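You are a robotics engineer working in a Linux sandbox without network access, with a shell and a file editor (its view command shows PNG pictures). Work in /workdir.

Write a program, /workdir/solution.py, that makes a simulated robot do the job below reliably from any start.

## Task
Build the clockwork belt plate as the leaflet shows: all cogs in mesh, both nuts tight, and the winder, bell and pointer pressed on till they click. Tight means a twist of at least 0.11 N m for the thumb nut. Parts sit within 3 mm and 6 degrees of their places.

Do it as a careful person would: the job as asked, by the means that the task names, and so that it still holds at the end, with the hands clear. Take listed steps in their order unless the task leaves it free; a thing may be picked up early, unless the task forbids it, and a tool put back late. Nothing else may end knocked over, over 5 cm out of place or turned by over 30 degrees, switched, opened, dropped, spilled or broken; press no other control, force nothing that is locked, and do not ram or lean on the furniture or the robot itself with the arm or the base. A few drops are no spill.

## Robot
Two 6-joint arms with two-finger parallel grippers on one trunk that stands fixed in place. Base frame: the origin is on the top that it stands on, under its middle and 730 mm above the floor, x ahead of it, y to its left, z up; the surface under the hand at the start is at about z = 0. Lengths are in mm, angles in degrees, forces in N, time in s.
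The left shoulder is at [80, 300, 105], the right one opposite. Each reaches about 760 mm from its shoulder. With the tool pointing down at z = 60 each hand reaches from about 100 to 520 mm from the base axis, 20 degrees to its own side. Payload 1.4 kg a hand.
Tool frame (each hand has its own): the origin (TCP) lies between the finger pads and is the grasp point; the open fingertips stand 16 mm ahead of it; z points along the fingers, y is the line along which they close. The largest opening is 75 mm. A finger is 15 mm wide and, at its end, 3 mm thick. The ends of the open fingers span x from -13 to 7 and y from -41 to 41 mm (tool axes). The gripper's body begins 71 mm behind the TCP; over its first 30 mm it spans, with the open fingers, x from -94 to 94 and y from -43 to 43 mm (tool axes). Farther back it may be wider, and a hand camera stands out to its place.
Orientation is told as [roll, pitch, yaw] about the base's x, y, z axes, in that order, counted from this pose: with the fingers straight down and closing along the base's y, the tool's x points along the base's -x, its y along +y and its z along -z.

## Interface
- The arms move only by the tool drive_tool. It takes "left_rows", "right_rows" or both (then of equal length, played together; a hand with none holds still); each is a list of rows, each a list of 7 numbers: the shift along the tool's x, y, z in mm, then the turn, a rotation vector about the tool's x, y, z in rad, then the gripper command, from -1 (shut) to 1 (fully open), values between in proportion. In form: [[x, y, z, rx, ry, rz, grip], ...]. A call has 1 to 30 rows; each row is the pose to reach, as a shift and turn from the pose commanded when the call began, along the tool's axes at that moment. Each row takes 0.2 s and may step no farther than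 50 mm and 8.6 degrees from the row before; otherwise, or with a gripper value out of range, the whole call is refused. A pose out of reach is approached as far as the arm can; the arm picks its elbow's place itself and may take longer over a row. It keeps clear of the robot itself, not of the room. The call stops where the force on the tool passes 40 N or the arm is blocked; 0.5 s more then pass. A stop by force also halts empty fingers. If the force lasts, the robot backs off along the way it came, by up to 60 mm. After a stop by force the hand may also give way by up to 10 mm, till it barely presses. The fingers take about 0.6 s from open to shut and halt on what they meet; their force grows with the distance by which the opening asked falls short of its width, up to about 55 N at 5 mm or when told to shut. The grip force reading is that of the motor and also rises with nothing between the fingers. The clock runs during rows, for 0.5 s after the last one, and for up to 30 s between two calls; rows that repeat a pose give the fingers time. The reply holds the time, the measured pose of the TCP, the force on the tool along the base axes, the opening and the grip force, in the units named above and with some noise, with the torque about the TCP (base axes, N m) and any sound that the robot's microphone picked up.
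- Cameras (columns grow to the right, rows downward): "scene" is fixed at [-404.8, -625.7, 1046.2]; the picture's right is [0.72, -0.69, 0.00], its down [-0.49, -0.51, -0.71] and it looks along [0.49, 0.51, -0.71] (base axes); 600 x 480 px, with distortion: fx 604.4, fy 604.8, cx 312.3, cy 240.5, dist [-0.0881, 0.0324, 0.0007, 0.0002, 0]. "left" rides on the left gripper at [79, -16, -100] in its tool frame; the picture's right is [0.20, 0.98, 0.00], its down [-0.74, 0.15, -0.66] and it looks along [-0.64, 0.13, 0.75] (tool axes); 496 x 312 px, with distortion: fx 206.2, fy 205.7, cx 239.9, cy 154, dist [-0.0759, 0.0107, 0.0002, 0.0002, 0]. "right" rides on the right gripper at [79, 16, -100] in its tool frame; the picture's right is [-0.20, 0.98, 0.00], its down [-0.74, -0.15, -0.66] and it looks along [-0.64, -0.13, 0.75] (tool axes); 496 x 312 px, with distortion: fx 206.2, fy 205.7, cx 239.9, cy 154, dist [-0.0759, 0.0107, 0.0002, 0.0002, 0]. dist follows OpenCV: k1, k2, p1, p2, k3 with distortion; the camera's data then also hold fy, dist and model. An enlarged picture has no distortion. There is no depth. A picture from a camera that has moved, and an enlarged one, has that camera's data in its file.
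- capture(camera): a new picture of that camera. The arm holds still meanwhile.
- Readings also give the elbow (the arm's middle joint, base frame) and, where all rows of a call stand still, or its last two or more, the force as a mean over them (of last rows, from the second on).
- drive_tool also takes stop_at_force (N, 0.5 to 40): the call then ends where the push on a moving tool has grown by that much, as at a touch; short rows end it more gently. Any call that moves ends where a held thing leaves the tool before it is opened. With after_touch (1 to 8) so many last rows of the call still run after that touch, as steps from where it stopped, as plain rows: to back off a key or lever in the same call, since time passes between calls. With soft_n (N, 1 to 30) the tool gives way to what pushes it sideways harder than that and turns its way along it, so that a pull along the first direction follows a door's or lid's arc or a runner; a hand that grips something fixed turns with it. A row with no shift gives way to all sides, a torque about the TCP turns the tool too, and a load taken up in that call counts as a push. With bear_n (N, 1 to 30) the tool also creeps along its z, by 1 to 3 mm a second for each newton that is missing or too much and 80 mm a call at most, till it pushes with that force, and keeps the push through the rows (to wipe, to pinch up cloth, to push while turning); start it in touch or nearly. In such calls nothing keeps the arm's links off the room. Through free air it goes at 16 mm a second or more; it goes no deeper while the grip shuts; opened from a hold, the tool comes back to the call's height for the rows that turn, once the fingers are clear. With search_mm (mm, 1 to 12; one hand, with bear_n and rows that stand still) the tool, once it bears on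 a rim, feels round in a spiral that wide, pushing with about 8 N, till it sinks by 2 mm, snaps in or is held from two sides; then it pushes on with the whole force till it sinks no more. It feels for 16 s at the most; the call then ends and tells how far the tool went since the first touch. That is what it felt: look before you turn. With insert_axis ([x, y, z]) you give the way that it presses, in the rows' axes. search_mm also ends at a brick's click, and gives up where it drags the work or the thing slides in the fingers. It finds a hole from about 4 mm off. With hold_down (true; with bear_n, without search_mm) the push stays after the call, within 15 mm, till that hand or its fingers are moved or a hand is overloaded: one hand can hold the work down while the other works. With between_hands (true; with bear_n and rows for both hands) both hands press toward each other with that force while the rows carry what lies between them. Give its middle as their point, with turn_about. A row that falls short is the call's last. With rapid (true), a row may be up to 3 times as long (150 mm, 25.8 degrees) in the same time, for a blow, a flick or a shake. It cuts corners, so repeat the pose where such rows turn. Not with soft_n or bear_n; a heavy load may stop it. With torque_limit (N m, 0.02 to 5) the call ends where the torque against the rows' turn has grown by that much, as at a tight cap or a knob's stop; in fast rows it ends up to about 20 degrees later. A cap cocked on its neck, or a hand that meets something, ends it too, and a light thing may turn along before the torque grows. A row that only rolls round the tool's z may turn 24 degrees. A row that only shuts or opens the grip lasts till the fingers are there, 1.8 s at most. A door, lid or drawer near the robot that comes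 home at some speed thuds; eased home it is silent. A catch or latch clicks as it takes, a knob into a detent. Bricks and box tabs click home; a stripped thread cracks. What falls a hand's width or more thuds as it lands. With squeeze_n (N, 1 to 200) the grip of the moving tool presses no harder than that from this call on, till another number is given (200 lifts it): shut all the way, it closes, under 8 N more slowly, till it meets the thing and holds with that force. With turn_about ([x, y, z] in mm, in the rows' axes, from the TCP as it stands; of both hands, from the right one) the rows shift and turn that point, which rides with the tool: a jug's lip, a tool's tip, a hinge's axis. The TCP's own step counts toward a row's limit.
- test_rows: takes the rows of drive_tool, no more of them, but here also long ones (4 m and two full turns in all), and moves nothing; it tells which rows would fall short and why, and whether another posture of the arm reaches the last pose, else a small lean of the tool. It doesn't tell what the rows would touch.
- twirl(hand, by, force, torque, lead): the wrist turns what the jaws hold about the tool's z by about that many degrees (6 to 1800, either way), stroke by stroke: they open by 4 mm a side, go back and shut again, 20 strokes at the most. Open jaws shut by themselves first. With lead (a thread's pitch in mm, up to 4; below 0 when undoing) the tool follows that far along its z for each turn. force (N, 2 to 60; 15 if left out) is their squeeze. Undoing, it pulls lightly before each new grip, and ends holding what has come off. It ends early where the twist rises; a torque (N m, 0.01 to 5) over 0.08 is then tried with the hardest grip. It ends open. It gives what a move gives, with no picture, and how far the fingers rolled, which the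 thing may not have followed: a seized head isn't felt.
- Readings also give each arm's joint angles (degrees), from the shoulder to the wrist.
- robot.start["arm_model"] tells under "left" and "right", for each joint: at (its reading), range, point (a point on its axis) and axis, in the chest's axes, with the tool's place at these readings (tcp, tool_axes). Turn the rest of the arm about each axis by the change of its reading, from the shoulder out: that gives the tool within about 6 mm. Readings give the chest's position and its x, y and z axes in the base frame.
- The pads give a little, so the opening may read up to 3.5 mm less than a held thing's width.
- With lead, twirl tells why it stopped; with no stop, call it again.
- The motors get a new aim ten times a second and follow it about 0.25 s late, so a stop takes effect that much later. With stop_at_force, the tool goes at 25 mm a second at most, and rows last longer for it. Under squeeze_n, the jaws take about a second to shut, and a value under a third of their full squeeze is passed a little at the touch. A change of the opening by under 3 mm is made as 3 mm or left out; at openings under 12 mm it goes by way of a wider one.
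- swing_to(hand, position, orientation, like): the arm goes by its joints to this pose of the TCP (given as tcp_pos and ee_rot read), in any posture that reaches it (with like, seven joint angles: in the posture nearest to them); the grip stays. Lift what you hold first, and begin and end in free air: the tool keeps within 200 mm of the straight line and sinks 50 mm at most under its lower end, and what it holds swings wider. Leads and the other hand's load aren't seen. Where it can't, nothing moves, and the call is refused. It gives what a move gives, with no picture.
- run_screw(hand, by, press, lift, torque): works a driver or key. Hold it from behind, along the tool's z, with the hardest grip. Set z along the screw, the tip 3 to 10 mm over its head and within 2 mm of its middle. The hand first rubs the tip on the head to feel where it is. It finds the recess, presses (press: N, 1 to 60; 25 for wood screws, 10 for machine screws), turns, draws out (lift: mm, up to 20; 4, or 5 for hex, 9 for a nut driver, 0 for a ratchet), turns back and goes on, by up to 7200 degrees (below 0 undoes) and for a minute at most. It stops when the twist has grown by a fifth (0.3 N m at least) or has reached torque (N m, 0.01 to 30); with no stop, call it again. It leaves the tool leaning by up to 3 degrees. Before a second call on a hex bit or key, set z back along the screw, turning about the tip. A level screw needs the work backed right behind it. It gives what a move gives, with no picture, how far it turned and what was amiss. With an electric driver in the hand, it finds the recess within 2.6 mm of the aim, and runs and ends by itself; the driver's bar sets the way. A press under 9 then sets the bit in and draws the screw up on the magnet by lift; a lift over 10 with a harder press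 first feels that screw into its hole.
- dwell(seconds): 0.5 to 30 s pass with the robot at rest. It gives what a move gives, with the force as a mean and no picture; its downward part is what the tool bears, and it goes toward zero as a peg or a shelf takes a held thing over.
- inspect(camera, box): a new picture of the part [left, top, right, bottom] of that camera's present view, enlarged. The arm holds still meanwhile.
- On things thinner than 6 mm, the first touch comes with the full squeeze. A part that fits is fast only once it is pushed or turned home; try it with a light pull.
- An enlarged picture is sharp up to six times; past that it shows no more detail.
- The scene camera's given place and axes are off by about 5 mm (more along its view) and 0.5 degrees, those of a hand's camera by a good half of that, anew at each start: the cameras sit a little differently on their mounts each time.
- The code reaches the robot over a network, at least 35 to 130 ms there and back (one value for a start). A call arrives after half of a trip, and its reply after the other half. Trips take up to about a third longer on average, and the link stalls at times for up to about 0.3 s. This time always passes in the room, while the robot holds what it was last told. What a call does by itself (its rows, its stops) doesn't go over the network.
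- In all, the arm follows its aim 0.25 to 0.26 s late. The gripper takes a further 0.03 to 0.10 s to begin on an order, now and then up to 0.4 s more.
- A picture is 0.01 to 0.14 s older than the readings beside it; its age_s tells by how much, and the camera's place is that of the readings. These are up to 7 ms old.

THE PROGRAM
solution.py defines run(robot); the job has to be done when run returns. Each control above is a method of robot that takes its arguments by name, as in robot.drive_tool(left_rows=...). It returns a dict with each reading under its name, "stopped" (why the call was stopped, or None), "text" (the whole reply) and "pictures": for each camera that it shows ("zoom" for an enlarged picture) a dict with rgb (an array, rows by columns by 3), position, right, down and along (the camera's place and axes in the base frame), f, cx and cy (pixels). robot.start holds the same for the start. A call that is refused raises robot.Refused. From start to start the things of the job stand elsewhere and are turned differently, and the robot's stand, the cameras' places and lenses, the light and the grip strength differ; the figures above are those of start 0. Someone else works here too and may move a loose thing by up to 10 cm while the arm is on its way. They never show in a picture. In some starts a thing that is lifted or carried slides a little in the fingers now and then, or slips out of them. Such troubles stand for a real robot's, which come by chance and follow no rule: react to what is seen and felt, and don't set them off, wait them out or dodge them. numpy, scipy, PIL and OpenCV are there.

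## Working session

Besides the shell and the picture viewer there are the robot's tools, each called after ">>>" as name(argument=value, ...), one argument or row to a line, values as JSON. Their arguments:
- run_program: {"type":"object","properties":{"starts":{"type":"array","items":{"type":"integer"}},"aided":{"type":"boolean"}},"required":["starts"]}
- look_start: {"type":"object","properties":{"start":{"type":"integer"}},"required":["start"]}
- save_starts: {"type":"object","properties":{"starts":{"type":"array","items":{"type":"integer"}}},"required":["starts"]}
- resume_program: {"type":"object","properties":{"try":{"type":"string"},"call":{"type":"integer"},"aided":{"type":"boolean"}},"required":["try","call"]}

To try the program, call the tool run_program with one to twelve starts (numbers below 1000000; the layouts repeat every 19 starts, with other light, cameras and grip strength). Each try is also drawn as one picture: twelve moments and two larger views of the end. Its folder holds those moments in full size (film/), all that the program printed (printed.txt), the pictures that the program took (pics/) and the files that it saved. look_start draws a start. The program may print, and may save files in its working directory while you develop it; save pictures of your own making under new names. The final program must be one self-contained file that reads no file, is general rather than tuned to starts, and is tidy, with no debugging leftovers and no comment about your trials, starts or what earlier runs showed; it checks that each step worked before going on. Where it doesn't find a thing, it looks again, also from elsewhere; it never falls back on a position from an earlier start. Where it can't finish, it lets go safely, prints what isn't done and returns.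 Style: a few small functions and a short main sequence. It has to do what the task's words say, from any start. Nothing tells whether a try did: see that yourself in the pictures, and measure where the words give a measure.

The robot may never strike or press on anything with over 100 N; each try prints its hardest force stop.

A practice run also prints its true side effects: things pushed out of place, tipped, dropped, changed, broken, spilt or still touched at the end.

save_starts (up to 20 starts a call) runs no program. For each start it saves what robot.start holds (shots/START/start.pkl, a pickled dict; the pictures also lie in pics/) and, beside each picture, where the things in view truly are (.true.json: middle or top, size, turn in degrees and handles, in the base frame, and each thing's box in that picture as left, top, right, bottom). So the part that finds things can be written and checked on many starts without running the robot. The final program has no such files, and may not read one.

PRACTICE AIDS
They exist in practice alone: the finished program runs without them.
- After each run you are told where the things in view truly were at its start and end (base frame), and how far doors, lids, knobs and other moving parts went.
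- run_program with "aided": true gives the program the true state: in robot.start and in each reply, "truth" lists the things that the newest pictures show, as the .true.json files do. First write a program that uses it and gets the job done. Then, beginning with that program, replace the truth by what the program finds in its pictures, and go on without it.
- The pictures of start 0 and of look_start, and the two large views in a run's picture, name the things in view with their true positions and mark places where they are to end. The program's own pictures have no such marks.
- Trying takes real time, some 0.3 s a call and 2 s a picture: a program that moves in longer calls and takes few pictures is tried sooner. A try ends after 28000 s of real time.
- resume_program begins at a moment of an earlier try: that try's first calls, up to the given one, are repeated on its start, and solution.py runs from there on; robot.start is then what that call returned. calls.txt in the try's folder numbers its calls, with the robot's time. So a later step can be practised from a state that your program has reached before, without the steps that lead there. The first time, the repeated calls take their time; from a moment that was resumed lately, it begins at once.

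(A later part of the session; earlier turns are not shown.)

```bash
cd /workdir && wc -l src/*.py && cat src/j_fit.py
```

```text
  146 src/a_geom.py
   83 src/b_view.py
  152 src/c_shape.py
  178 src/d_kit.py
  214 src/e_arm.py
  169 src/f_find.py
  189 src/g_bench.py
  182 src/h_plan.py
  182 src/i_skill.py
  240 src/j_fit.py
   92 src/k_main.py
 1827 total
# ---------------------------------------------------------------- fitting

TIGHT = 0.28  # N m; well over what is asked, as the reading is a rough one
BEARING = 12.0  # N; keeps the plate from turning along with a nut
# A part that misses its pin is tried at these offsets, along and across the line of sight.
OFFSETS = (0, 0), (0, 0), (1.2, 0), (-1.2, 0), (0, 1.2), (0, -1.2), (0, 0)
# For each cog: its teeth, the cog on the plate that they mesh with, and that one's teeth.
MESHES = {"copper double cog": [(12, "large gold cog", 24)],
          "middle silver cog": [(16, "copper double cog", 20), (16, "gold double cog", 10)],
          "single copper cog": [(20, "gold double cog", 16)],
          "small silver cog": [(12, "single copper cog", 20)]}


def partner_yaw(pin, yaw, teeth, partner_pin, partner_teeth):
    x, y, _ = np.subtract(PINS[partner_pin], PINS[pin])
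    bearing = math.degrees(math.atan2(y, x))
    return bearing + 180 + (teeth * (bearing - yaw) - 180) / partner_teeth


def meshing_yaw(bench, part, yaw):
    """The yaw close to this one at which a cog's teeth fall between those of the cogs on the plate."""
    cogs = {other.name: (other.pin, other.yaw) for other in bench.parts}
    wishes = [(teeth, partner_yaw(*cogs[other], other_teeth, part.pin, teeth))
              for teeth, other, other_teeth in MESHES.get(part.name, ())]
    if part.name == "gold double cog":  # leaves room for the cog that goes between it and the copper one
        between = partner_yaw(*cogs["copper double cog"], 20, "back middle", 16)
        wishes = [(10, partner_yaw("back middle", between, 16, part.pin, 10))]
    if not wishes:
        return yaw
    phase = sum(np.exp(1j * math.radians(teeth * (wish - yaw))) for teeth, wish in wishes)
    return yaw + np.angle(phase, deg=True) / wishes[0][0]


def height_over(arm, pose):
    """How far the held part still is over this pose."""
    return (arm.pose @ arm.grip)[2, 3] - pose[2, 3]


def sink(arm, part, home):
    """Lowers the held part onto its pin from close above, with a light push and, if that is not enough, a wiggle."""
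    goal = shift(z=part.drop) @ home @ inv(arm.grip)
    holes = [apply(arm.grip, y * Y) for y in ((-76, 76) if part.kind == "bar" else (0,))]
    arm.approach(shift(z=3.5) @ goal, holes, 0.8, 3)
    arm.slide(shift(z=-3) @ goal, speed=3)
    arm.send([arm.aim] * 4, push=[2, 4, 5, 5])
    depths = [part.drop - height_over(arm, home)]
    if depths[-1] < (4 if part.kind == "nut" else 6):
        ring = [arm.aim + arm.strain(arm.aim, apply(turn(Z, angle), 1.5 * X)) for angle in range(0, 540, 45)]
        arm.send(ring + [arm.aim] * 2, push=5)
        depths.append(part.drop - height_over(arm, home))
    arm.slide(shift(z=-9 if depths[-1] > 4 and part.kind != "nut" else -4) @ goal, speed=3)
    print("  depth", np.array(depths), part.drop - height_over(arm, home), (arm.pose @ arm.grip - home)[:2, 3])


def sight_both(bench, arm, part, yaw, felt):
    """Looks at the held part and at the plate; gives the yaw that the part is to have and its home, as seen."""
    before = arm.grip
    sight_held(arm, part, felt)
    _, plate = sight_plate(bench, arm, held=part)
    bench.plate = levelled(plate)
    yaw = meshing_yaw(bench, part, yaw + heading(inv(before) @ arm.grip) * (part.kind == "cog"))
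    return yaw, plate @ part.home(yaw)


def has_entered(arm, part, home):
    """Whether the held part, as just seen, is on its pin; that, or its touch on the pin's top, corrects its pose."""
    pose = arm.pose @ arm.grip
    height, miss = onto_pin(arm.eye, part, pose, home)
    depth, rough_depth = part.drop - height, part.drop - height_over(arm, home)
    print("  entry", depth, rough_depth, miss, tilt(inv(home) @ pose))
    if miss < 1.6 and rough_depth > 2 and depth > {"nut": 3, "bar": 7}.get(part.kind, 5.5) \
            and (part.kind != "bar" or tilt(inv(home) @ pose) < 3):
        arm.grip = inv(arm.pose) @ home @ shift(z=height) @ turn(Z, heading(inv(home) @ pose))
        return True
    if abs(rough_depth) < 4 and part.kind != "bar":
        arm.grip = inv(arm.pose) @ along_sight(arm.eye, pose, 0.7 * (rough_depth - 0.3))
    return False


def thread_on(bench, arm, part, yaw):
    """Carries a held part over its pin and starts it on it; gives its home as the arm sees it."""
    def over(height):
        return shift(z=part.drop + height) @ bench.plate @ part.home(yaw) @ inv(arm.grip)

    yaw = meshing_yaw(bench, part, yaw)
    arm.travel(arm.joints_for(over(7 + RISE)))
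    for attempt, offset in enumerate(OFFSETS):
        arm.approach(over(7), tries=1)
        yaw, home = sight_both(bench, arm, part, yaw, felt=0 < attempt < 6)
        sight = unit((home[:3, 3] - arm.eye) * [1, 1, 0])
        sink(arm, part, shift(*offset @ np.array([sight, np.cross(Z, sight)])) @ home)
        yaw, home = sight_both(bench, arm, part, yaw, felt=False)
        if has_entered(arm, part, home):
            part.yaw, part.pose = yaw, bench.plate @ part.home(yaw)
            return home
        arm.lift(19)
    raise Trouble(f"the {part.name} does not go on its pin")


def seat(bench, arm, part, home):
    """Lowers a part to its seat; a cog that lands on teeth is lifted and turned a little."""
    pitch = 360 / MESHES[part.name][0][0] if part.name in MESHES else 0
    for step in (0, 0.2, -0.2, 0.4, -0.4, 0.1, -0.1, 0.3, -0.3, 0.5) if pitch else (0, 0):
        goal = home @ turn(Z, step * pitch) @ inv(arm.grip)
        if step:
            arm.slide(at(arm.pose_at(arm.goal), goal[:3, 3] + 8.5 * Z), rest=0)
            arm.slide(shift(z=8.5) @ goal, rest=0)
        arm.slide(shift(z=-1.5) @ goal, speed=4)
        print("  seat", step, height_over(arm, home), arm.reply[arm.hand + "_force"])
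        if height_over(arm, home) < 3:
            return


def press(bench, arm, part, home):
    """Turns a cap its way and pushes it down, harder and harder; True if it clicks."""
    clicks = arm.clicks
    arm.slide(shift(z=1.5) @ home @ inv(arm.grip), speed=4)
    for force in 8, 14, 18, 22, 26, 29:
        arm.send([arm.aim] * 3, push=[force - 3, force, force])
        print("  press", force, height_over(arm, home), (arm.pose @ arm.grip - home)[:2, 3], heading(inv(home) @ arm.pose @ arm.grip), arm.reply[arm.hand + "_force"])
        if arm.clicks > clicks:
            break
    arm.send([arm.aim] * 3, push=[force * 2 / 3, force / 3, 0])
    return arm.clicks > clicks


def stroke_range(arm, grasp):
    """The longest run of clockwise turns of a grasp about its own axis that the arm can follow."""
    bearing = heading(grasp @ DOWN) - SIDE[arm.hand] * arm.joints_for(grasp)[5]
    poses = [at(turn(Z, bearing + angle), grasp[:3, 3]) @ DOWN for angle in range(112, -113, -7)]
    runs = itertools.groupby(poses, key=lambda pose: slack(arm.joints_for(pose)) > 3)
    return max((list(run) for fine, run in runs if fine), key=len, default=[grasp])


def over_nut(plate, part):
    return plate @ part.home(0) @ shift(z=21.5) @ DOWN


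def driver(bench, part):
    """The arm that has the longest stroke at a nut."""
    return max(bench.arms, key=lambda arm: len(stroke_range(arm, over_nut(bench.plate, part)))
               - 6 * arm.parked - 2 * min(arm.stops, 3))


def twist(arm):
    """The clockwise torque that the hand puts on what it holds."""
    return arm.reply[arm.hand + "_torque"][2]


def tighten(arm):
    """Turns on in small steps for as long as the nut resists; True once it is tight."""
    for _ in range(15):
        last, q = twist(arm), arm.joints_for(arm.pose_at(arm.goal) @ turn(Z, 4))
        if slack(q) < 1:
            return False
        arm.move([q], rest=2, learn=0, push=BEARING)
        print("  twist", twist(arm), arm.aim - arm.q, arm.q[5])
        if min(last, twist(arm)) > TIGHT or twist(arm) < 0.1:
            break
    return min(last, twist(arm)) > TIGHT


def stroke(arm, poses, pace):
    """Turns a held nut through these poses of the tool, bearing down on it; True if it has come tight."""
    route = [arm.joints_for(pose) for pose in poses[::-pace][::-1]]
    for _ in range(10):
        route = [q for q in route if (arm.q[5] - q[5]) * SIDE[arm.hand] > 4]
        if not route:
            return False
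        arm.send([arm.aim], push=BEARING)
        try:
            arm.move(route, spin=25, learn=0, push=BEARING, torque_limit=TIGHT + 0.04)
            if twist(arm) < 0.13:
                return False
        except Stopped:
            arm.send([arm.aim], push=BEARING)
        if tighten(arm):
            return True
    return False


def screw_down(bench, arm, part, home):
    """Runs a held nut down its post, stroke by stroke; True once it is tight."""
    poses, left = stroke_range(arm, arm.pose), 360 * height_over(arm, home)
    for _ in range(40):
        first = arm.q[5]
        tight = stroke(arm, poses, 2 if left > 200 else 1)
        left -= abs(arm.q[5] - first)
        print("  stroke", first, arm.q[5], left, twist(arm))
        arm.send([arm.aim])
        if tight:
            return True
        arm.set_opening(part.hold.width + 3 * SPARE)
        way_back = stroke_range(arm, over_nut(bench.plate, part))[::3][::-1]
        arm.move([arm.joints_for(shift(z=4) @ pose) for pose in way_back], spin=25, learn=0)
        _, plate = sight_plate(bench, arm)
        bench.plate = levelled(plate)
        poses = stroke_range(arm, over_nut(plate, part))
        arm.approach(poses[0], tolerance=1.8, tries=2)
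        close_on(arm, part.hold.width, plate @ part.home(0))
        poses = [shift(*(arm.pose - poses[0])[:3, 3]) @ pose for pose in poses]
    return False


def take_on_pin(bench, part):
    """Grips a part from above that sits on its pin; gives the arm and the part's home as that arm sees it."""
    def final_yaw():
        return {"bar": 0, "pointer": -90, "winder": 180 * round(part.yaw / 180)}.get(part.kind, part.yaw)

    errand = Errand(bench, part, [bench.plate @ part.home(final_yaw())], 10)
    arm = driver(bench, part) if part.kind == "nut" else errand.best_arm(part.pose)[1]
    error = grab(bench, arm, errand, sight_on_pin)
    return arm, shift(*part.pose[:2, 3], part.seat + error) @ turn(Z, heading(bench.plate) + final_yaw())


def can_finish(bench, arm, part):
    """Whether the grip that brought a part to its pin also serves to make it fast."""
    if part.kind == "nut":
        return tilt(arm.grip) > 176 and arm is driver(bench, part)
    return part.kind != "winder" and tilt(arm.grip) > 140


def fit(bench, part):
    """Brings a part to its pin, or takes it anew there, and makes it fast; then looks whether it is home."""
    if part.on_pin:
        square = True
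        arm, home = take_on_pin(bench, part)
    else:
        arm, yaw = fetch(bench, part)
        home = thread_on(bench, arm, part, yaw)
        square = can_finish(bench, arm, part)
    if square and part.kind in (*CAPS, "nut"):
        part.fast |= (screw_down if part.kind == "nut" else press)(bench, arm, part, home)
    elif square:
        seat(bench, arm, part, home)
    part.yaw = heading(inv(bench.plate) @ arm.pose @ arm.grip)
    let_go(arm, part.drop + 10)
    confirm(bench, part, [arm])
    if not part.fitted and (square or not part.on_pin):
        raise Trouble(f"the {part.name} has not gone home")
```

```bash
cd /workdir && cat src/i_skill.py src/k_main.py
```

```text
# ---------------------------------------------------------------- looking closely

def outline_points(part, pose, margin=4.0):
    points = part.shape.edges[:, :3]
    return apply(pose, (points[::5, None] + corners([-margin] * 3, [margin] * 3) * 0.6).reshape(-1, 3))


def look_round(bench, spot):
    """Takes a hand's camera to one look down at a spot after the other, the easiest first; yields the arm."""
    columns, options = bench.columns(None), []
    for arm, yaw in itertools.product(bench.arms, (0, 55, -55, 100, -100)):
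        x, y, _ = spot - arm_base(arm.hand)
        q = arm.raised(shift(*spot[:2]) @ turn(Z, math.degrees(math.atan2(y, x)) + yaw) @ DOWN)
        cost = effort(bench, arm, columns, arm.pose_at(q), 0, 75) + 0.01 * math.hypot(x, y) + 4 * arm.parked
        options.append((cost, q, arm))
    for cost, q, arm in sorted(options, key=lambda option: option[0]):
        if cost < math.inf:
            take_over(bench, arm)
            arm.opening = 75.0
            arm.travel(q)
            yield arm


def cover_known(bench, arm, view, part):
    """Takes the fingers and the known things out of the search for a part; one that has strayed may be on the plate."""
    for side in 1, -1:
        cover(view, arm.pose, np.array([(x, side * (37.5 + y), z) for z, back, thickness in FINGER
                                        for x in (back, 7) for y in (0, thickness)]))
    if not part.strayed:
        cover(view, bench.plate, bench.landmarks().edges)
    for other in bench.parts:
        if other.on_pin and (other.kind, other.radius) == (part.kind, part.radius):
            cover(view, bench.plate @ other.home(other.yaw), other.shape.edges)
        elif not other.on_pin and other.pose is not None and view.grain(other.pose[:3, 3]) > 0.1:
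            cover(view, other.pose, other.shape.edges)


def sweep(bench, part):
    """Looks for a part with the hands' cameras, first where it was last or where the scene camera sees worst."""
    last = [spot * [1, 1, 0] for name, spot in bench.missed if name == part.name][:1]
    spots = last + [apply(bench.board, spot) for spot in grid(*SEARCH_AREA, 135)]
    for spot in sorted(spots, key=lambda spot: norm(spot - (last[0] if last else arm_base("left")))):
        for arm in itertools.islice(look_round(bench, spot), 1):
            view = arm.look(spot + corners([-130, -130, 0], [130, 130, 30]), 0.5)
            cover_known(bench, arm, view, part)
            search(bench, view, [other for other in bench.parts if other.pose is None and not other.on_pin],
                   [spot + near for near in grid([-130, -130], [130, 130], 90)])
        if part.pose is not None:
            return


def sight_loose(bench, arm, part):
    """Looks closely at a loose part and notes its pose; gives by how much the arm sees it too high."""
    view, finds = arm.look(outline_points(part, part.pose, 20), 0.3), []
    for candidate in part, *twins(part, bench.parts):
        pose, share = find_part(view, candidate, bench, [centre(part, part.pose)], 22, [3, 3, 6, 2, 2, 10])
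        if share > SURE and abs(afloat(bench, candidate, pose)) < 15:
            finds.append((share - 0.02 * abs(afloat(bench, candidate, pose)), candidate, pose))
    _, found, pose = max(finds, key=lambda find: find[0], default=(0, None, None))
    if found is not part:
        bench.missed.append((part.name, part.pose[:3, 3]))
        part.pose = None
        if found:
            part.pose, found.pose = found.pose, pose
        raise Trouble(f"the {part.name} is not where it was")
    if part.radius < 30:
        pose = refine(arm.look(outline_points(part, pose), 0.15), part.shape, pose, [2, 2, 2, 2, 2, 5])
    pose = levelled(pose, pose[2, 3]) if tilt(pose) < 5 else pose
    error = afloat(bench, part, pose)
    bench.note(part, shift(z=-error) @ pose)
    print("  loose", pose[:3, 3], error)
    return error


def sight_held(arm, part, felt=False):
    """Sees anew how a part sits in the hand; its distance from the camera stays if that has been felt."""
    expected = arm.pose @ arm.grip
    view = arm.look(outline_points(part, expected), 0.3 if part.kind == "bar" else max(0.12, part.radius / 120))
    guesses = [at(turn(arm.pose[:3, 1], pitch) @ expected, expected[:3, 3]) for pitch in (-9, 0, 9)]
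    pose, share = find_near(view, part, guesses, 8, (3, 3, 3, 4, 4, 15), part.kind in ("cog", "bar"))
    if share < SURE - 0.1:
        raise Trouble(f"the {part.name} is not seen in the hand")
    ray = unit(expected[:3, 3] - view.eye)
    arm.grip = inv(arm.pose) @ shift(*felt * ray * (ray @ (expected - pose)[:3, 3])) @ pose


def sight_on_pin(bench, arm, part):
    """Looks at a part on its pin and notes its pose; gives by how much the arm sees it too high."""
    view, plate = sight_plate(bench, arm)
    bench.plate, home = levelled(plate), plate @ part.home(part.yaw)
    screen(view, bench.landmarks(part), plate)
    guesses = [shift(z=height) @ home for height in np.arange(0, part.drop, 4)]
    pose, share = find_near(view, part, guesses, 3, (0.7, 0.7, 3, 1, 1, 15), part.period > 0)
    height, miss = onto_pin(view.eye, part, pose, home)
    print("  check", share, height, miss, tilt(inv(home) @ pose), heading(inv(plate) @ pose))
    if share < SURE - 0.1 or miss > 2.2 or height < -4:
        raise Trouble(f"the {part.name} is not seen on its pin")
    part.yaw = heading(inv(plate) @ pose)
    part.pose = levelled(plate @ part.home(part.yaw), part.seat + height)
    return home[2, 3] - part.seat


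def confirm(bench, part, arms=()):
    """Looks whether a part is home, from where these arms stand and then from other sides; or takes it for lost."""
    for arm in itertools.chain(arms, itertools.islice(look_round(bench, part.pose[:3, 3]), 3)):
        with contextlib.suppress(Trouble):
            sight_on_pin(bench, arm, part)
            part.fitted = part.pose[2, 3] < part.seat + (4 if part.kind in CAPS else 3) and not part.needs_force
            return
    part.fitted = part.fast
    if not part.fitted and not bench.plate_lost:
        part.pose, part.yaw, part.strayed = None, None, True


# ---------------------------------------------------------------- picking and putting

def close_on(arm, width, pose):
    """Shuts the fingers on a part that is at this pose."""
    grip = inv(arm.pose) @ pose
    arm.set_opening(0)
    if abs(arm.width + 1.5 - width) > 3.5:
        arm.set_opening(width + 2 * SPARE)
        raise Trouble("the fingers missed the part")
    grip[1, 3] = 0
    arm.grip = grip


def grab(bench, arm, errand, sight):
    """Looks at the errand's part from just over it and takes it; gives by how much the arm sees it too high."""
    take_over(bench, arm)
    part = errand.part
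    for attempt in range(4):
        _, grasp, width = errand.grasp(arm, part.pose)
        if grasp is None:
            raise Trouble(f"there is no way to take the {part.name}")
        hover = arm.raised(grasp, grasp[2, 3] + 35)
        if attempt == 3 or attempt and abs(hover - arm.q).max() < 17:
            break
        arm.opening = 75.0
        arm.travel(hover)
        error = sight(bench, arm, part)
    arm.opening = width + 2 * SPARE
    arm.approach(shift(z=error) @ grasp, tolerance=1.2)
    errand.planned = errand.target(arm, inv(grasp) @ part.pose, width)[1]
    close_on(arm, width, shift(z=error) @ part.pose)
    return error


def pick(bench, arm, errand):
    grab(bench, arm, errand, sight_loose)
    arm.source, errand.part.pose = arm.pose, None
    arm.lift(20)
    sight_held(arm, errand.part)


def let_go(arm, height=25):
    arm.set_opening(arm.width + 8.5)
    arm.grip = None
    arm.lift(height)


def put_down(arm, part, goal):
    """Sets the held part down with the tool at this pose."""
    arm.travel(arm.joints_for(shift(z=20) @ goal))
    arm.slide(shift(z=-6) @ goal)
    part.pose = goal @ arm.grip
    let_go(arm)


def fetch(bench, part):
    """Takes a part in a way that suits its pin, by way of another place if need be; gives the arm and the yaw."""
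    for _ in range(4):
        errand = mounting(bench, part)
        cost, arm = errand.best_arm(part.pose)
        print(part.name, part.pose[:3, 3], arm.hand, cost)
        if cost < 29:
            pick(bench, arm, errand)
            return arm, heading(inv(bench.plate) @ errand.destination(arm))
        arm, errand = plan_relay(bench, part)
        pick(bench, arm, errand)
        put_down(arm, part, errand.destination(arm) @ inv(arm.grip))
    raise Trouble(f"the {part.name} stays out of reach")
# ---------------------------------------------------------------- the job

TRIES = 12


def locate(bench, part):
    if bench.plate_lost or part.pose is None and not part.strayed and len(bench.missed) < 3:
        survey(bench)
    if part.pose is None:
        sweep(bench, part)
    if part.pose is None:
        part.strayed = True
        bench.missed.clear()
        raise Trouble(f"the {part.name} is not found")
    twin = next((other for other in bench.parts if other.name == part.name and other is not part), part)
    if twin.pose is not None and not twin.on_pin and twin.pose[1, 3] > part.pose[1, 3]:  # left goes to the left post
        part.pose, twin.pose, part.strayed, twin.strayed = twin.pose, part.pose, twin.strayed, part.strayed


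def note_loss(bench, arm, part):
    """Notes that a part has left the hand; if that was over its pin, it may be on it."""
    spot, home = (arm.pose @ arm.grip)[:3, 3], bench.plate @ part.home(0)
    bench.missed.insert(0, (part.name, spot))
    if norm((spot - home[:3, 3])[:2]) < 8:
        part.pose, part.yaw = home, heading(inv(bench.plate) @ arm.pose @ arm.grip)


def free_hands(bench, part):
    """Puts back what a hand still holds, unless it is on its pin, and lifts the open hands."""
    for arm in bench.arms:
        if arm.grip is not None and not part.on_pin:
            part.strayed = True
            arm.set_opening(0)
            put_down(arm, part, arm.source) if arm.width > 2 else note_loss(bench, arm, part)
        if not arm.parked:
            arm.grip = None
            arm.set_opening(max(arm.opening, arm.width + 8.5))
            arm.move([arm.raised(arm.pose)], speed=15)


def install(bench, part):
    """Fits a part; after a setback it frees the hands, looks how things stand and goes on from there."""
    in_doubt = False
    while not part.fitted:
        try:
            if in_doubt:
                free_hands(bench, part)
                if part.on_pin:
                    confirm(bench, part)
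            else:
                locate(bench, part)
                fit(bench, part)
            in_doubt = False
        except (Trouble, bench.robot.Refused) as trouble:
            print(f"Setback: {trouble}.")
            part.setbacks, in_doubt = part.setbacks + 1, True
            if part.setbacks == TRIES:
                raise Trouble(f"the {part.name} could not be fitted") from trouble
    bench.missed.clear()
    for arm in bench.arms:
        arm.stops = 0


def prepare(bench):
    """Finds the things and lets each arm learn its errors while the plate is bare; what fails here is tried anew."""
    with contextlib.suppress(Trouble):
        survey(bench)
        for arm in bench.arms:
            with contextlib.suppress(Trouble):
                take_over(bench, arm)


def withdraw(bench, part):
    """Lets go and takes the hands away."""
    with contextlib.suppress(Trouble, bench.robot.Refused):
        free_hands(bench, part)
    for arm in bench.arms:
        with contextlib.suppress(Trouble, bench.robot.Refused):
            arm.park()


def run(robot):
    bench = Bench(robot)
    prepare(bench)
    try:
        for part in bench.parts:
            install(bench, part)
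    except Trouble as trouble:
        print(f"Giving up: {trouble}.")
    withdraw(bench, part)
    left = [part.name for part in bench.parts if not part.fitted]
    print("Not fitted: " + ", ".join(left) if left else "All parts are fitted.")
```

```bash
cd /workdir && cat src/e_arm.py src/f_find.py
```

```text
# ---------------------------------------------------------------- arms

# How far each joint trails its aim as it turns down and up its scale, at first guess.
TRAIL = np.array([[-0.45, -1.4, -0.8, -0.7, -0.75, -0.65], [0.45, 0.9, 0.8, 0.75, 0.75, 0.65]])
LEEWAY = np.array([0.3, 0.6, 0.7, 1.2, 0.5, 0.5])  # more than this comes from a touch, not from friction
SURE_RUN = np.array([0.5, 2.6, 0.8, 0.8, 0.5, 0.5])  # a shorter run may leave a joint stuck
NOT_WORTH_IT = np.array([0.08, 0.1, 0.1, 0.15, 0.2, 0.3])  # no joint turns back for less
RUN_UP = np.array([0.7, 0, 0, 0, 1.5, 1.2])  # keeps the joints sliding that a descent leaves at rest
STIFFNESS = np.array([80, 80, 80, 10, 10, 10.0])  # of the joints, in N m a radian
CRUISE, RISE = 115.0, 19.0
ASIDE, REST = np.array([-145, 25, 77, 78, 90, 0.0]), np.array([-145, 50, 52, 68, 90, 0.0])  # out of the scene's view
FINGERTIP = np.array([7.0, 0, 16])
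# A finger, from its root to its tip: the tool's z, the x of its back and its thickness.
FINGER = np.array([(-70, -94, 32), (-55, -94, 30), (-40, -62, 22), (-22, -43, 12), (-11.2, -32, 7.6), (16, -5, 2.8)])


def finger_at(z):
    return np.interp(z, FINGER[:, 0], FINGER[:, 1]), np.interp(z, FINGER[:, 0], FINGER[:, 2])


def finger_outline(opening):
    edges = np.vstack([path([(7, 2.97, 15), (7, 7.64, -11.2), (7, 12, -22)]),
                       path([(7, 0.9, 15.7), (7, 1.5, 16), (7, 2.1, 16), (7, 2.7, 15.6)], 0.15)])
    edges[:, 1] += opening / 2
    return Shape([edges, edges * [1, -1, 1, 1, -1, 1]])


def behind_fingers(points, mount, opening):
    """Which points, given in the camera's frame, the gripper hides."""
    along = np.geomspace(0.01, 0.8, 40)[:, None, None]
    x, y, z = apply(mount, points * (1 - along * 130 / np.maximum(norm(points, axis=1, keepdims=True), 130))).T
    far = apply(mount, unit(points) * np.linspace(60, 150, 40)[:, None, None]).T
    nearer = np.linspace(60, 150, 40) < norm(points, axis=1, keepdims=True)
    x, y, z = (np.hstack([a, np.where(nearer, b, 99)]) for a, b in zip((x, y, z), far))
    back, thickness = finger_at(z)
    side = abs(y) - opening / 2
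    return ((x < 7.4) & (x > back) & (z < 16.4) & (((side > -0.4) & (side < thickness + 0.4)) | (z < -58))).any(axis=1)


class Arm:
    """One arm. Its poses are true ones: the readings, corrected by what its camera has seen."""

    def __init__(self, robot, hand):
        self.robot, self.hand, self.opening, self.clicks, self.stops = robot, hand, 75.0, 0, 0
        self.note(robot.start)
        self.trails = np.array([TRAIL, TRAIL + [0, 0, 0, 0.9, 0, 0]])  # with the hand open and shut
        self.lens = inv(tool_reading(robot.start, hand)) @ camera_pose(robot.start["pictures"][hand])
        self.plate_sightings = []
        self.fingers = SURE, None  # the share of their edges that was seen at best, and their tip in the camera's frame
        self.grip = None  # the pose of what it holds, in the tool's frame
        self.source = None  # the tool's pose where it took that
        self.set_errors(np.zeros(15))
        self.command = self.q
        self.sync()

    def note(self, reply):
        self.reply, self.q = reply, inverse(self.hand, tool_reading(reply, self.hand))
        self.clicks += bool(re.search("heard:.*(snap|click)", reply.get("text", "")))

    def set_errors(self, errors):
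        self.errors, self.offsets = errors, errors[:6]
        self.stand = shift(*errors[6:8]) @ turn(Z, errors[8])
        self.mount = self.lens @ from_vector(errors[9:])

    def pose_at(self, q):
        return self.stand @ forward(self.hand, q + self.offsets)

    def joints_for(self, pose):
        return inverse(self.hand, inv(self.stand) @ pose) - self.offsets

    @property
    def pose(self):
        return self.pose_at(self.q)

    @property
    def eye(self):
        return apply(self.pose, self.mount[:3, 3])

    @property
    def width(self):
        return self.reply[self.hand + "_grip_width"]

    @property
    def parked(self):
        return abs(self.goal - REST).max() < 5

    def fit_errors(self):
        """Finds the joints' and the camera's errors from where the plate and the fingers were seen."""
        def misfit(errors):
            self.set_errors(errors)
            gaps = [to_vector(inv(self.pose_at(q)) @ camera @ inv(self.mount)) / [0.7, 0.7, 0.7, 0.25, 0.25, 0.3]
                    for q, camera in self.plate_sightings]
            if self.fingers[1] is not None:
                gaps.append((apply(self.mount, self.fingers[1]) - FINGERTIP) / 0.25)
            return np.concatenate([*gaps, errors / [2, 2, 2, 2, 2, 2, 10, 10, 0.7, 3, 3, 3, 0.3, 0.3, 0.3]])
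        self.set_errors(least_squares(misfit, self.errors, loss="soft_l1").x)

    def anchor(self, command):
        """Commands a posture outright: rows only tell steps, whose errors add up."""
        T = forward(self.hand, command)
        angles = Rotation.from_matrix((T @ DOWN)[:3, :3]).as_euler("xyz", degrees=True)
        with contextlib.suppress(self.robot.Refused):
            self.note(self.robot.swing_to(hand=self.hand, position=T[:3, 3].tolist(), orientation=angles.tolist()))
            self.command = command

    def sync(self):
        """Makes the present posture the one that is aimed at."""
        self.aim = self.goal = self.q
        self.anchor(self.q)

    def rows(self, aims):
        start = inv(forward(self.hand, self.command))
        steps = [to_vector(start @ forward(self.hand, aim)) for aim in aims]
        return {self.hand + "_rows": [np.r_[step[:3], np.radians(step[3:]), self.opening / 37.5 - 1].tolist()
                                      for step in steps]}

    def strain(self, q, force):
        """How far the soft joints have to aim ahead for the fingertips to push with this force."""
        tips = [apply(self.pose_at(q + step), 8 * Z) for step in np.vstack([np.zeros(6), 0.01 * np.eye(6)])]
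        return (np.array(tips[1:]) - tips[0]) @ force / 10 * math.degrees(1) ** 2 / STIFFNESS

    def send(self, aims, push=0.0, **options):
        """Drives through these joint aims, a row each, bearing down with a push."""
        self.aim, pushes = aims[-1], np.broadcast_to(push, len(aims))
        commands = [aim + self.strain(aim, -Z * push) if push else aim for aim, push in zip(aims, pushes)]
        commands = np.clip(commands, LOWEST + 0.5, HIGHEST - 0.5)
        for first in range(0, len(aims), 30):
            try:
                self.note(self.robot.drive_tool(**self.rows(commands[first:first + 30]), **options))
                reason = self.reply["stopped"] or "out of reach" * ("out of reach" in self.reply["text"])
                self.command = self.q if reason else commands[first:first + 30][-1]
            except self.robot.Refused as refusal:
                reason = refusal
            if reason:
                self.stops += 1
                self.sync()
                raise Stopped(f"the {self.hand} arm stopped: {reason}")

    def move(self, route, speed=35.0, spin=7.5, rest=1, learn=0.3, **options):
        """Takes the joints through a route, aiming ahead by their friction; speed and spin are those of a row."""
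        aims, run, rapid, trail = [self.aim], np.zeros(6), spin > 8, self.trails[int(self.opening == 0)]
        for goal in route:
            lead, run = aims[-1] - self.goal, goal - self.goal
            moving = (run * lead > 0) | (abs(run) > NOT_WORTH_IT)
            turning = moving & ((run * lead <= 0) | (abs(lead) < TRAIL[1] / 4))
            lead = np.where(turning, np.where(run > 0, trail[1], trail[0]), lead)
            start, self.goal = self.goal + lead, np.where(moving, goal, self.goal)
            count = row_count(self.hand, start, self.goal + lead, speed, spin)
            aims += list(np.linspace(start, self.goal + lead, 1 + count)[int(rapid or not turning.any()):])
        self.send(aims[1:] + aims[-1:] * rest, rapid=rapid, **options)
        for side, sliding in enumerate((run < -SURE_RUN, run > SURE_RUN)):
            trail[side] += learn * sliding * np.clip(self.aim - self.q - trail[side], -0.7, 0.7)
        trail[:] = np.clip(trail, TRAIL - LEEWAY, TRAIL + LEEWAY)

    def slide(self, pose, speed=5.0, rest=1):
        """Goes straight to a pose close by."""
        start = self.pose_at(self.goal)
        step = to_vector(inv(start) @ pose)
        count = 1 + int(norm(step) / 12)
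        route = [self.joints_for(start @ from_vector(step * (k + 1) / count)) for k in range(count)]
        self.move(route, speed, rest=rest, learn=0)

    def lift(self, height, speed=12.0):
        self.slide(shift(z=height) @ self.pose_at(self.goal), speed, rest=0)

    def approach(self, goal, points=(FINGERTIP,), tolerance=1.0, tries=4):
        """Comes down to a pose with a run-up, again and again till these points of the tool are in place."""
        q = self.joints_for(goal)
        start = self.joints_for(shift(z=RISE) @ goal) - RUN_UP
        self.anchor(self.command)
        for _ in range(tries):
            self.move([start, q], speed=7, learn=np.array([0.5, 0.85, 0.5, 0.4, 0.4, 0.4]))
            print("   gap", apply(self.pose, np.array(points)) - apply(goal, np.array(points)), self.q - q, q)
            gaps = apply(self.pose, np.array(points)) - apply(goal, np.array(points))
            if norm(gaps * [1, 1, 0.4], axis=1).max() < tolerance:
                return

    def raised(self, pose, height=CRUISE):
        """The pose at that height at least, leaning outwards as far as the arm needs it to."""
        position = np.r_[pose[:2, 3], max(height, pose[2, 3])]
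        hinge = np.cross(unit((position - arm_base(self.hand)) * [1, 1, 0]), Z)
        options = [self.joints_for(at(turn(hinge, lean) @ pose, position)) for lean in range(0, 61, 3)]
        return max(options, key=lambda q: min(slack(q), 6))

    def travel(self, q):
        """Goes up, across and down to these joint angles."""
        start, end = ASIDE if self.parked else self.raised(self.pose_at(self.goal)), self.raised(self.pose_at(q))
        across = [self.raised(self.pose_at(between), CRUISE - 3) for between in np.linspace(start, end, 4)[1:-1]]
        self.move([start, *across, end, q])

    def park(self):
        if not self.parked:
            start = self.raised(self.pose_at(self.goal))
            self.move([start, np.r_[min(start[0], 20), ASIDE[1:]], ASIDE, REST], speed=42, rest=0)

    def set_opening(self, opening, **options):
        self.opening = min(75.0, opening)
        self.send([self.aim] * 2, **options)

    def look(self, points, grain=0.25):
        """A view of the points by the hand's camera, with pixels about that wide."""
        time.sleep(0.2)
        camera = self.pose @ self.mount
        depth = apply(inv(camera), points)[:, 2].mean()
        zoom = np.clip(depth / grain / self.robot.start["pictures"][self.hand]["f"], 1, 6)
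        view = photograph(self.robot, self.hand, camera, points, zoom)
        view.screens.append(functools.partial(behind_fingers, mount=self.mount, opening=self.width))
        return view


def row_count(hand, start, end, speed, spin):
    poses = [forward(hand, q) for q in np.linspace(start, end, 5)]
    steps = np.array([to_vector(inv(a) @ b) for a, b in itertools.pairwise(poses)])
    return max(1, math.ceil(4 * max(norm(steps[:, :3], axis=1).max() / speed, norm(steps[:, 3:], axis=1).max() / spin)))
# ---------------------------------------------------------------- finding things

SURE = 0.5  # the share of its edges that a thing has to show
PLATE_REACHES = 2.5, 2, 1.5, 1, 0.7, 0.6
ON_ITS_SIDE = shift(-14, 0, 8.4) @ turn(Y, 102)  # how the winder lies


def ground(bench, points, margin=0.0):
    """The height of the table, the board, the plate or the leaflet under each point."""
    local = apply(inv(bench.board), points)[..., :2]
    height = np.where((abs(local - BOARD_MIDDLE) < BOARD_HALF + margin).all(axis=-1), BOARD_TOP, 0)
    height = np.where((abs(apply(inv(bench.plate), points)[..., :2]) < [56, 105]).all(axis=-1), PLATE_TOP, height)
    return np.maximum(height, np.where(abs(local[..., 1]) < 215, (local[..., 0] - 226) / 0.79, 0))


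def grid(low, high, pitch):
    """The middles of cells no wider than pitch that fill a rectangle."""
    counts = np.ceil((np.array(high) - low) / pitch).astype(int)
    return [np.r_[low + (np.array(cell) + 0.5) * (np.array(high) - low) / counts, 0] for cell in np.ndindex(*counts)]


def corners(low, high):
    return np.array(list(itertools.product(*zip(low, high))), float)


def best_matches(matches, count):
    return [pose for _, pose in sorted(matches, key=lambda match: -match[0])[:count]]


def clearest(view, shape, poses):
    """The pose for which the view bears out the shape's edges best, and the share of them that it shows."""
    fits = [(pose, agreement(view, shape, pose)) for pose in poses] or [(None, np.zeros(1))]
    pose, edges = max(fits, key=lambda fit: fit[1].sum() / math.sqrt(len(fit[1])))
    return pose, edges.mean()


def find_plate(view, shape, guesses, reach, yaws, doubt):
    """The plate's pose near one of the guesses, and the share of its edges that is seen."""
    matches = []
    for guess in guesses:
        plane = guess @ shift(z=30) if reach > 15 else facing(view, apply(guess, 30 * Z))
        matches += match_poses(view, plane, reach, shape, [guess @ turn(Z, yaw) for yaw in yaws], 0.7)
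    if reach > 15:
        return find_plate(view, shape, best_matches(matches, 2), 8, np.arange(-2, 2.1, 0.5), doubt)
    return clearest(view, shape, [refine(view, shape, best_matches(matches, 1)[0], doubt, PLATE_REACHES)])


def regain_plate(view, shape, guess):
    """The same for a hand's camera whose own pose is far off."""
    guesses = [along_sight(view.eye, guess, rise) for rise in (-11, 0, 11)]
    searches = [(guess, guess @ shift(z=30))] + [(pose, facing(view, apply(pose, 30 * Z))) for pose in guesses]
    poses = []
    for pose, plane in searches:
        poses += best_matches(match_poses(view, plane, 45, shape, [pose @ turn(Z, yaw) for yaw in range(-8, 9, 2)], 1), 2)
    doubt = [10, 10, 10, 4, 4, 4]
    return clearest(view, shape, [refine(view, shape, pose, doubt, (4, 4, 3, 3) + PLATE_REACHES) for pose in poses])


def resting_poses(part, bench, spot, reach, sight):
    """The ways a part may rest near a spot: flat, across the board's edge, or as it fell."""
    offset = apply(inv(bench.board), spot)[:2] - BOARD_MIDDLE
    rests = [shift(z=BAR_STAND if part.kind == "bar" else min(BOARD_TOP, ground(bench, spot)))]
    for axis in 0, 1:
        if part.kind != "bar" and abs(abs(offset[axis]) - BOARD_HALF[axis]) < reach + 10:
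            hinge = np.cross(Z, bench.board[:3, axis]) * np.sign(offset[axis])
            rests += [shift(z=5) @ turn(hinge, angle) for angle in ((-28, 28) if part.kind == "winder" else (12, 21))]
    if norm(sight) > 400:  # seen edge-on from afar, it would look like any straight line
        rests[1:] = [rest for rest in rests[1:] if unit(sight) @ rest[:3, 2] > 0.25]
    yaws = np.arange(0, part.period or 1, part.yaw_step)
    if part.kind == "bar":
        yaws = heading(bench.board) + np.arange(-6, 7, part.yaw_step)
    posture = ON_ITS_SIDE if part.kind == "winder" else np.eye(4)
    poses = [rest @ turn(Z, yaw) @ posture for rest in rests for yaw in yaws]
    poses += [rests[0] @ pose for pose in part.fallen_poses] if part.strayed else []
    return [shift(*spot[:2]) @ pose for pose in poses]


def has_colour(view, part, pose):
    """Tells the three small round parts apart, which have the same outline from above."""
    if part.kind not in ("collar", "pillar", "pointer"):
        return True
    axis = np.linspace(0.1, 1, 6) * part.height
    points = np.vstack([circle(5.2, z)[:, :3] for z in axis])
    red, green, blue = np.median(sample(view.rgb, view.pixels(apply(pose, points))[None])[0], axis=0) + 5
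    if red > 1.7 * green and red > 1.7 * blue and red > 60:
        return part.kind == "pointer"
    return green > 50 if part.kind == "collar" else green < 100 and part.kind == "pillar"


def best_fit(view, part, poses, doubt):
    """Refines the poses and gives the one that shows most of the part's edges, with that share."""
    if part.name == "gold double cog":  # its two wheels line up only twice in a turn
        poses = [refine(view, part.shape, pose, doubt) for pose in poses]
        poses = [clearest(view, part.shape, [pose @ turn(Z, k * part.period) for k in range(8)])[0] for pose in poses]
    return clearest(view, part.shape, [refine(view, part.shape, pose, doubt) for pose in poses])


def afloat(bench, part, pose):
    """How far a part at this pose is over what it should rest on; the board's edge is only roughly known."""
    if part.kind == "bar" and pose[2, 3] > BAR_STAND - 5:
        return pose[2, 3] - BAR_STAND
    points = apply(pose, part.hull)
    return np.clip(0, *((points[:, 2] - ground(bench, points, margin)).min() for margin in (5, -5)))


def can_rest(bench, part, pose):
    """A part is clear of the robot's feet; if aslant, it lies across the board's edge, or fell short of the leaflet."""
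    spot = centre(part, pose)
    x, y, _ = apply(inv(bench.board), spot)
    if min(norm((spot - foot)[:2]) for foot in (0, *map(arm_base, SIDE))) < 85:
        return False
    posture = ON_ITS_SIDE if part.kind == "winder" else np.eye(4)
    if tilt(pose @ inv(posture)) < 8:
        return True
    return x < 195 or abs(y) > 230 if part.strayed else apply(pose, part.hull)[:, 2].min() < 4.5


def in_sight(view, part, pose):
    """Whether the view shows enough of a part's edges to tell it by."""
    edges = part.shape.seen_from(apply(inv(pose), view.eye))
    return len(projected(view, part.shape, pose)[0]) > 0.45 * len(edges)


def find_part(view, part, bench, spots, reach, doubt):
    """The pose of a loose part within reach of one of the spots, and the share of its edges that is seen."""
    matches = []
    for spot in spots:
        poses = resting_poses(part, bench, spot, reach, view.eye - spot)
        middle = np.r_[spot[:2], poses[0][2, 3] + min(part.height / 2, 8)]
        if view.shows(view.pixels(middle + corners([-reach, -reach, 0], [reach, reach, 0]) * 0.7)).any():
            found = match_poses(view, shift(*middle), reach, part.shape, poses)
            matches += sorted(found, key=lambda match: -match[0])[:1 if reach > 15 else 3 + 9 * part.strayed]
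    poses = best_matches(matches, 8 + 8 * part.strayed)
    if reach > 15:
        return find_part(view, part, bench, [centre(part, pose) for pose in poses], 12, doubt)
    poses = [along_sight(view.eye, pose, -afloat(bench, part, pose)) for pose in poses
             if ground(bench, pose[:3, 3]) <= PLATE_TOP]
    poses = [pose for pose in poses
             if can_rest(bench, part, pose) and in_sight(view, part, pose) and has_colour(view, part, pose)]
    return best_fit(view, part, poses, np.maximum(doubt, [0, 0, 0, 8, 8, 0]) if part.strayed else doubt)


def centre(part, pose):
    return apply(pose, Z * part.height / 2)


def cover(view, pose, points):
    """Takes a thing that is known out of the search."""
    outline = cv2.convexHull(view.pixels(apply(pose, points[:, :3])).astype(np.int32))
    cv2.fillConvexPoly(view.covered, outline, 1)
    cv2.polylines(view.covered, [outline], True, 1, 3)


def find_near(view, part, guesses, reach, doubt, turning):
    """The pose of a part that is close to one of the guesses, and the share of its edges that is seen."""
    yaws, matches = np.arange(-2, 3) * part.yaw_step if turning else [0], []
    for guess in guesses:
        plane = facing(view, apply(guess, part.height / 2 * Z))
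        matches += match_poses(view, plane, reach, part.shape, [guess @ turn(Z, yaw) for yaw in yaws], 0.4)
    return best_fit(view, part, best_matches(matches, 3), doubt)


def onto_pin(eye, part, pose, home):
    """Slides a pose along the line of sight to its pin; gives its height over its home and how far it misses."""
    middle = apply(pose, part.height / 2 * Z)
    ways = np.column_stack([np.r_[Z, 0], np.r_[unit(eye - middle), 0.25]])
    gap = np.r_[middle - apply(home, part.height / 2 * Z), 0]
    runs = np.linalg.lstsq(ways, gap, rcond=None)[0]
    return runs[0], norm(ways @ runs - gap)
```

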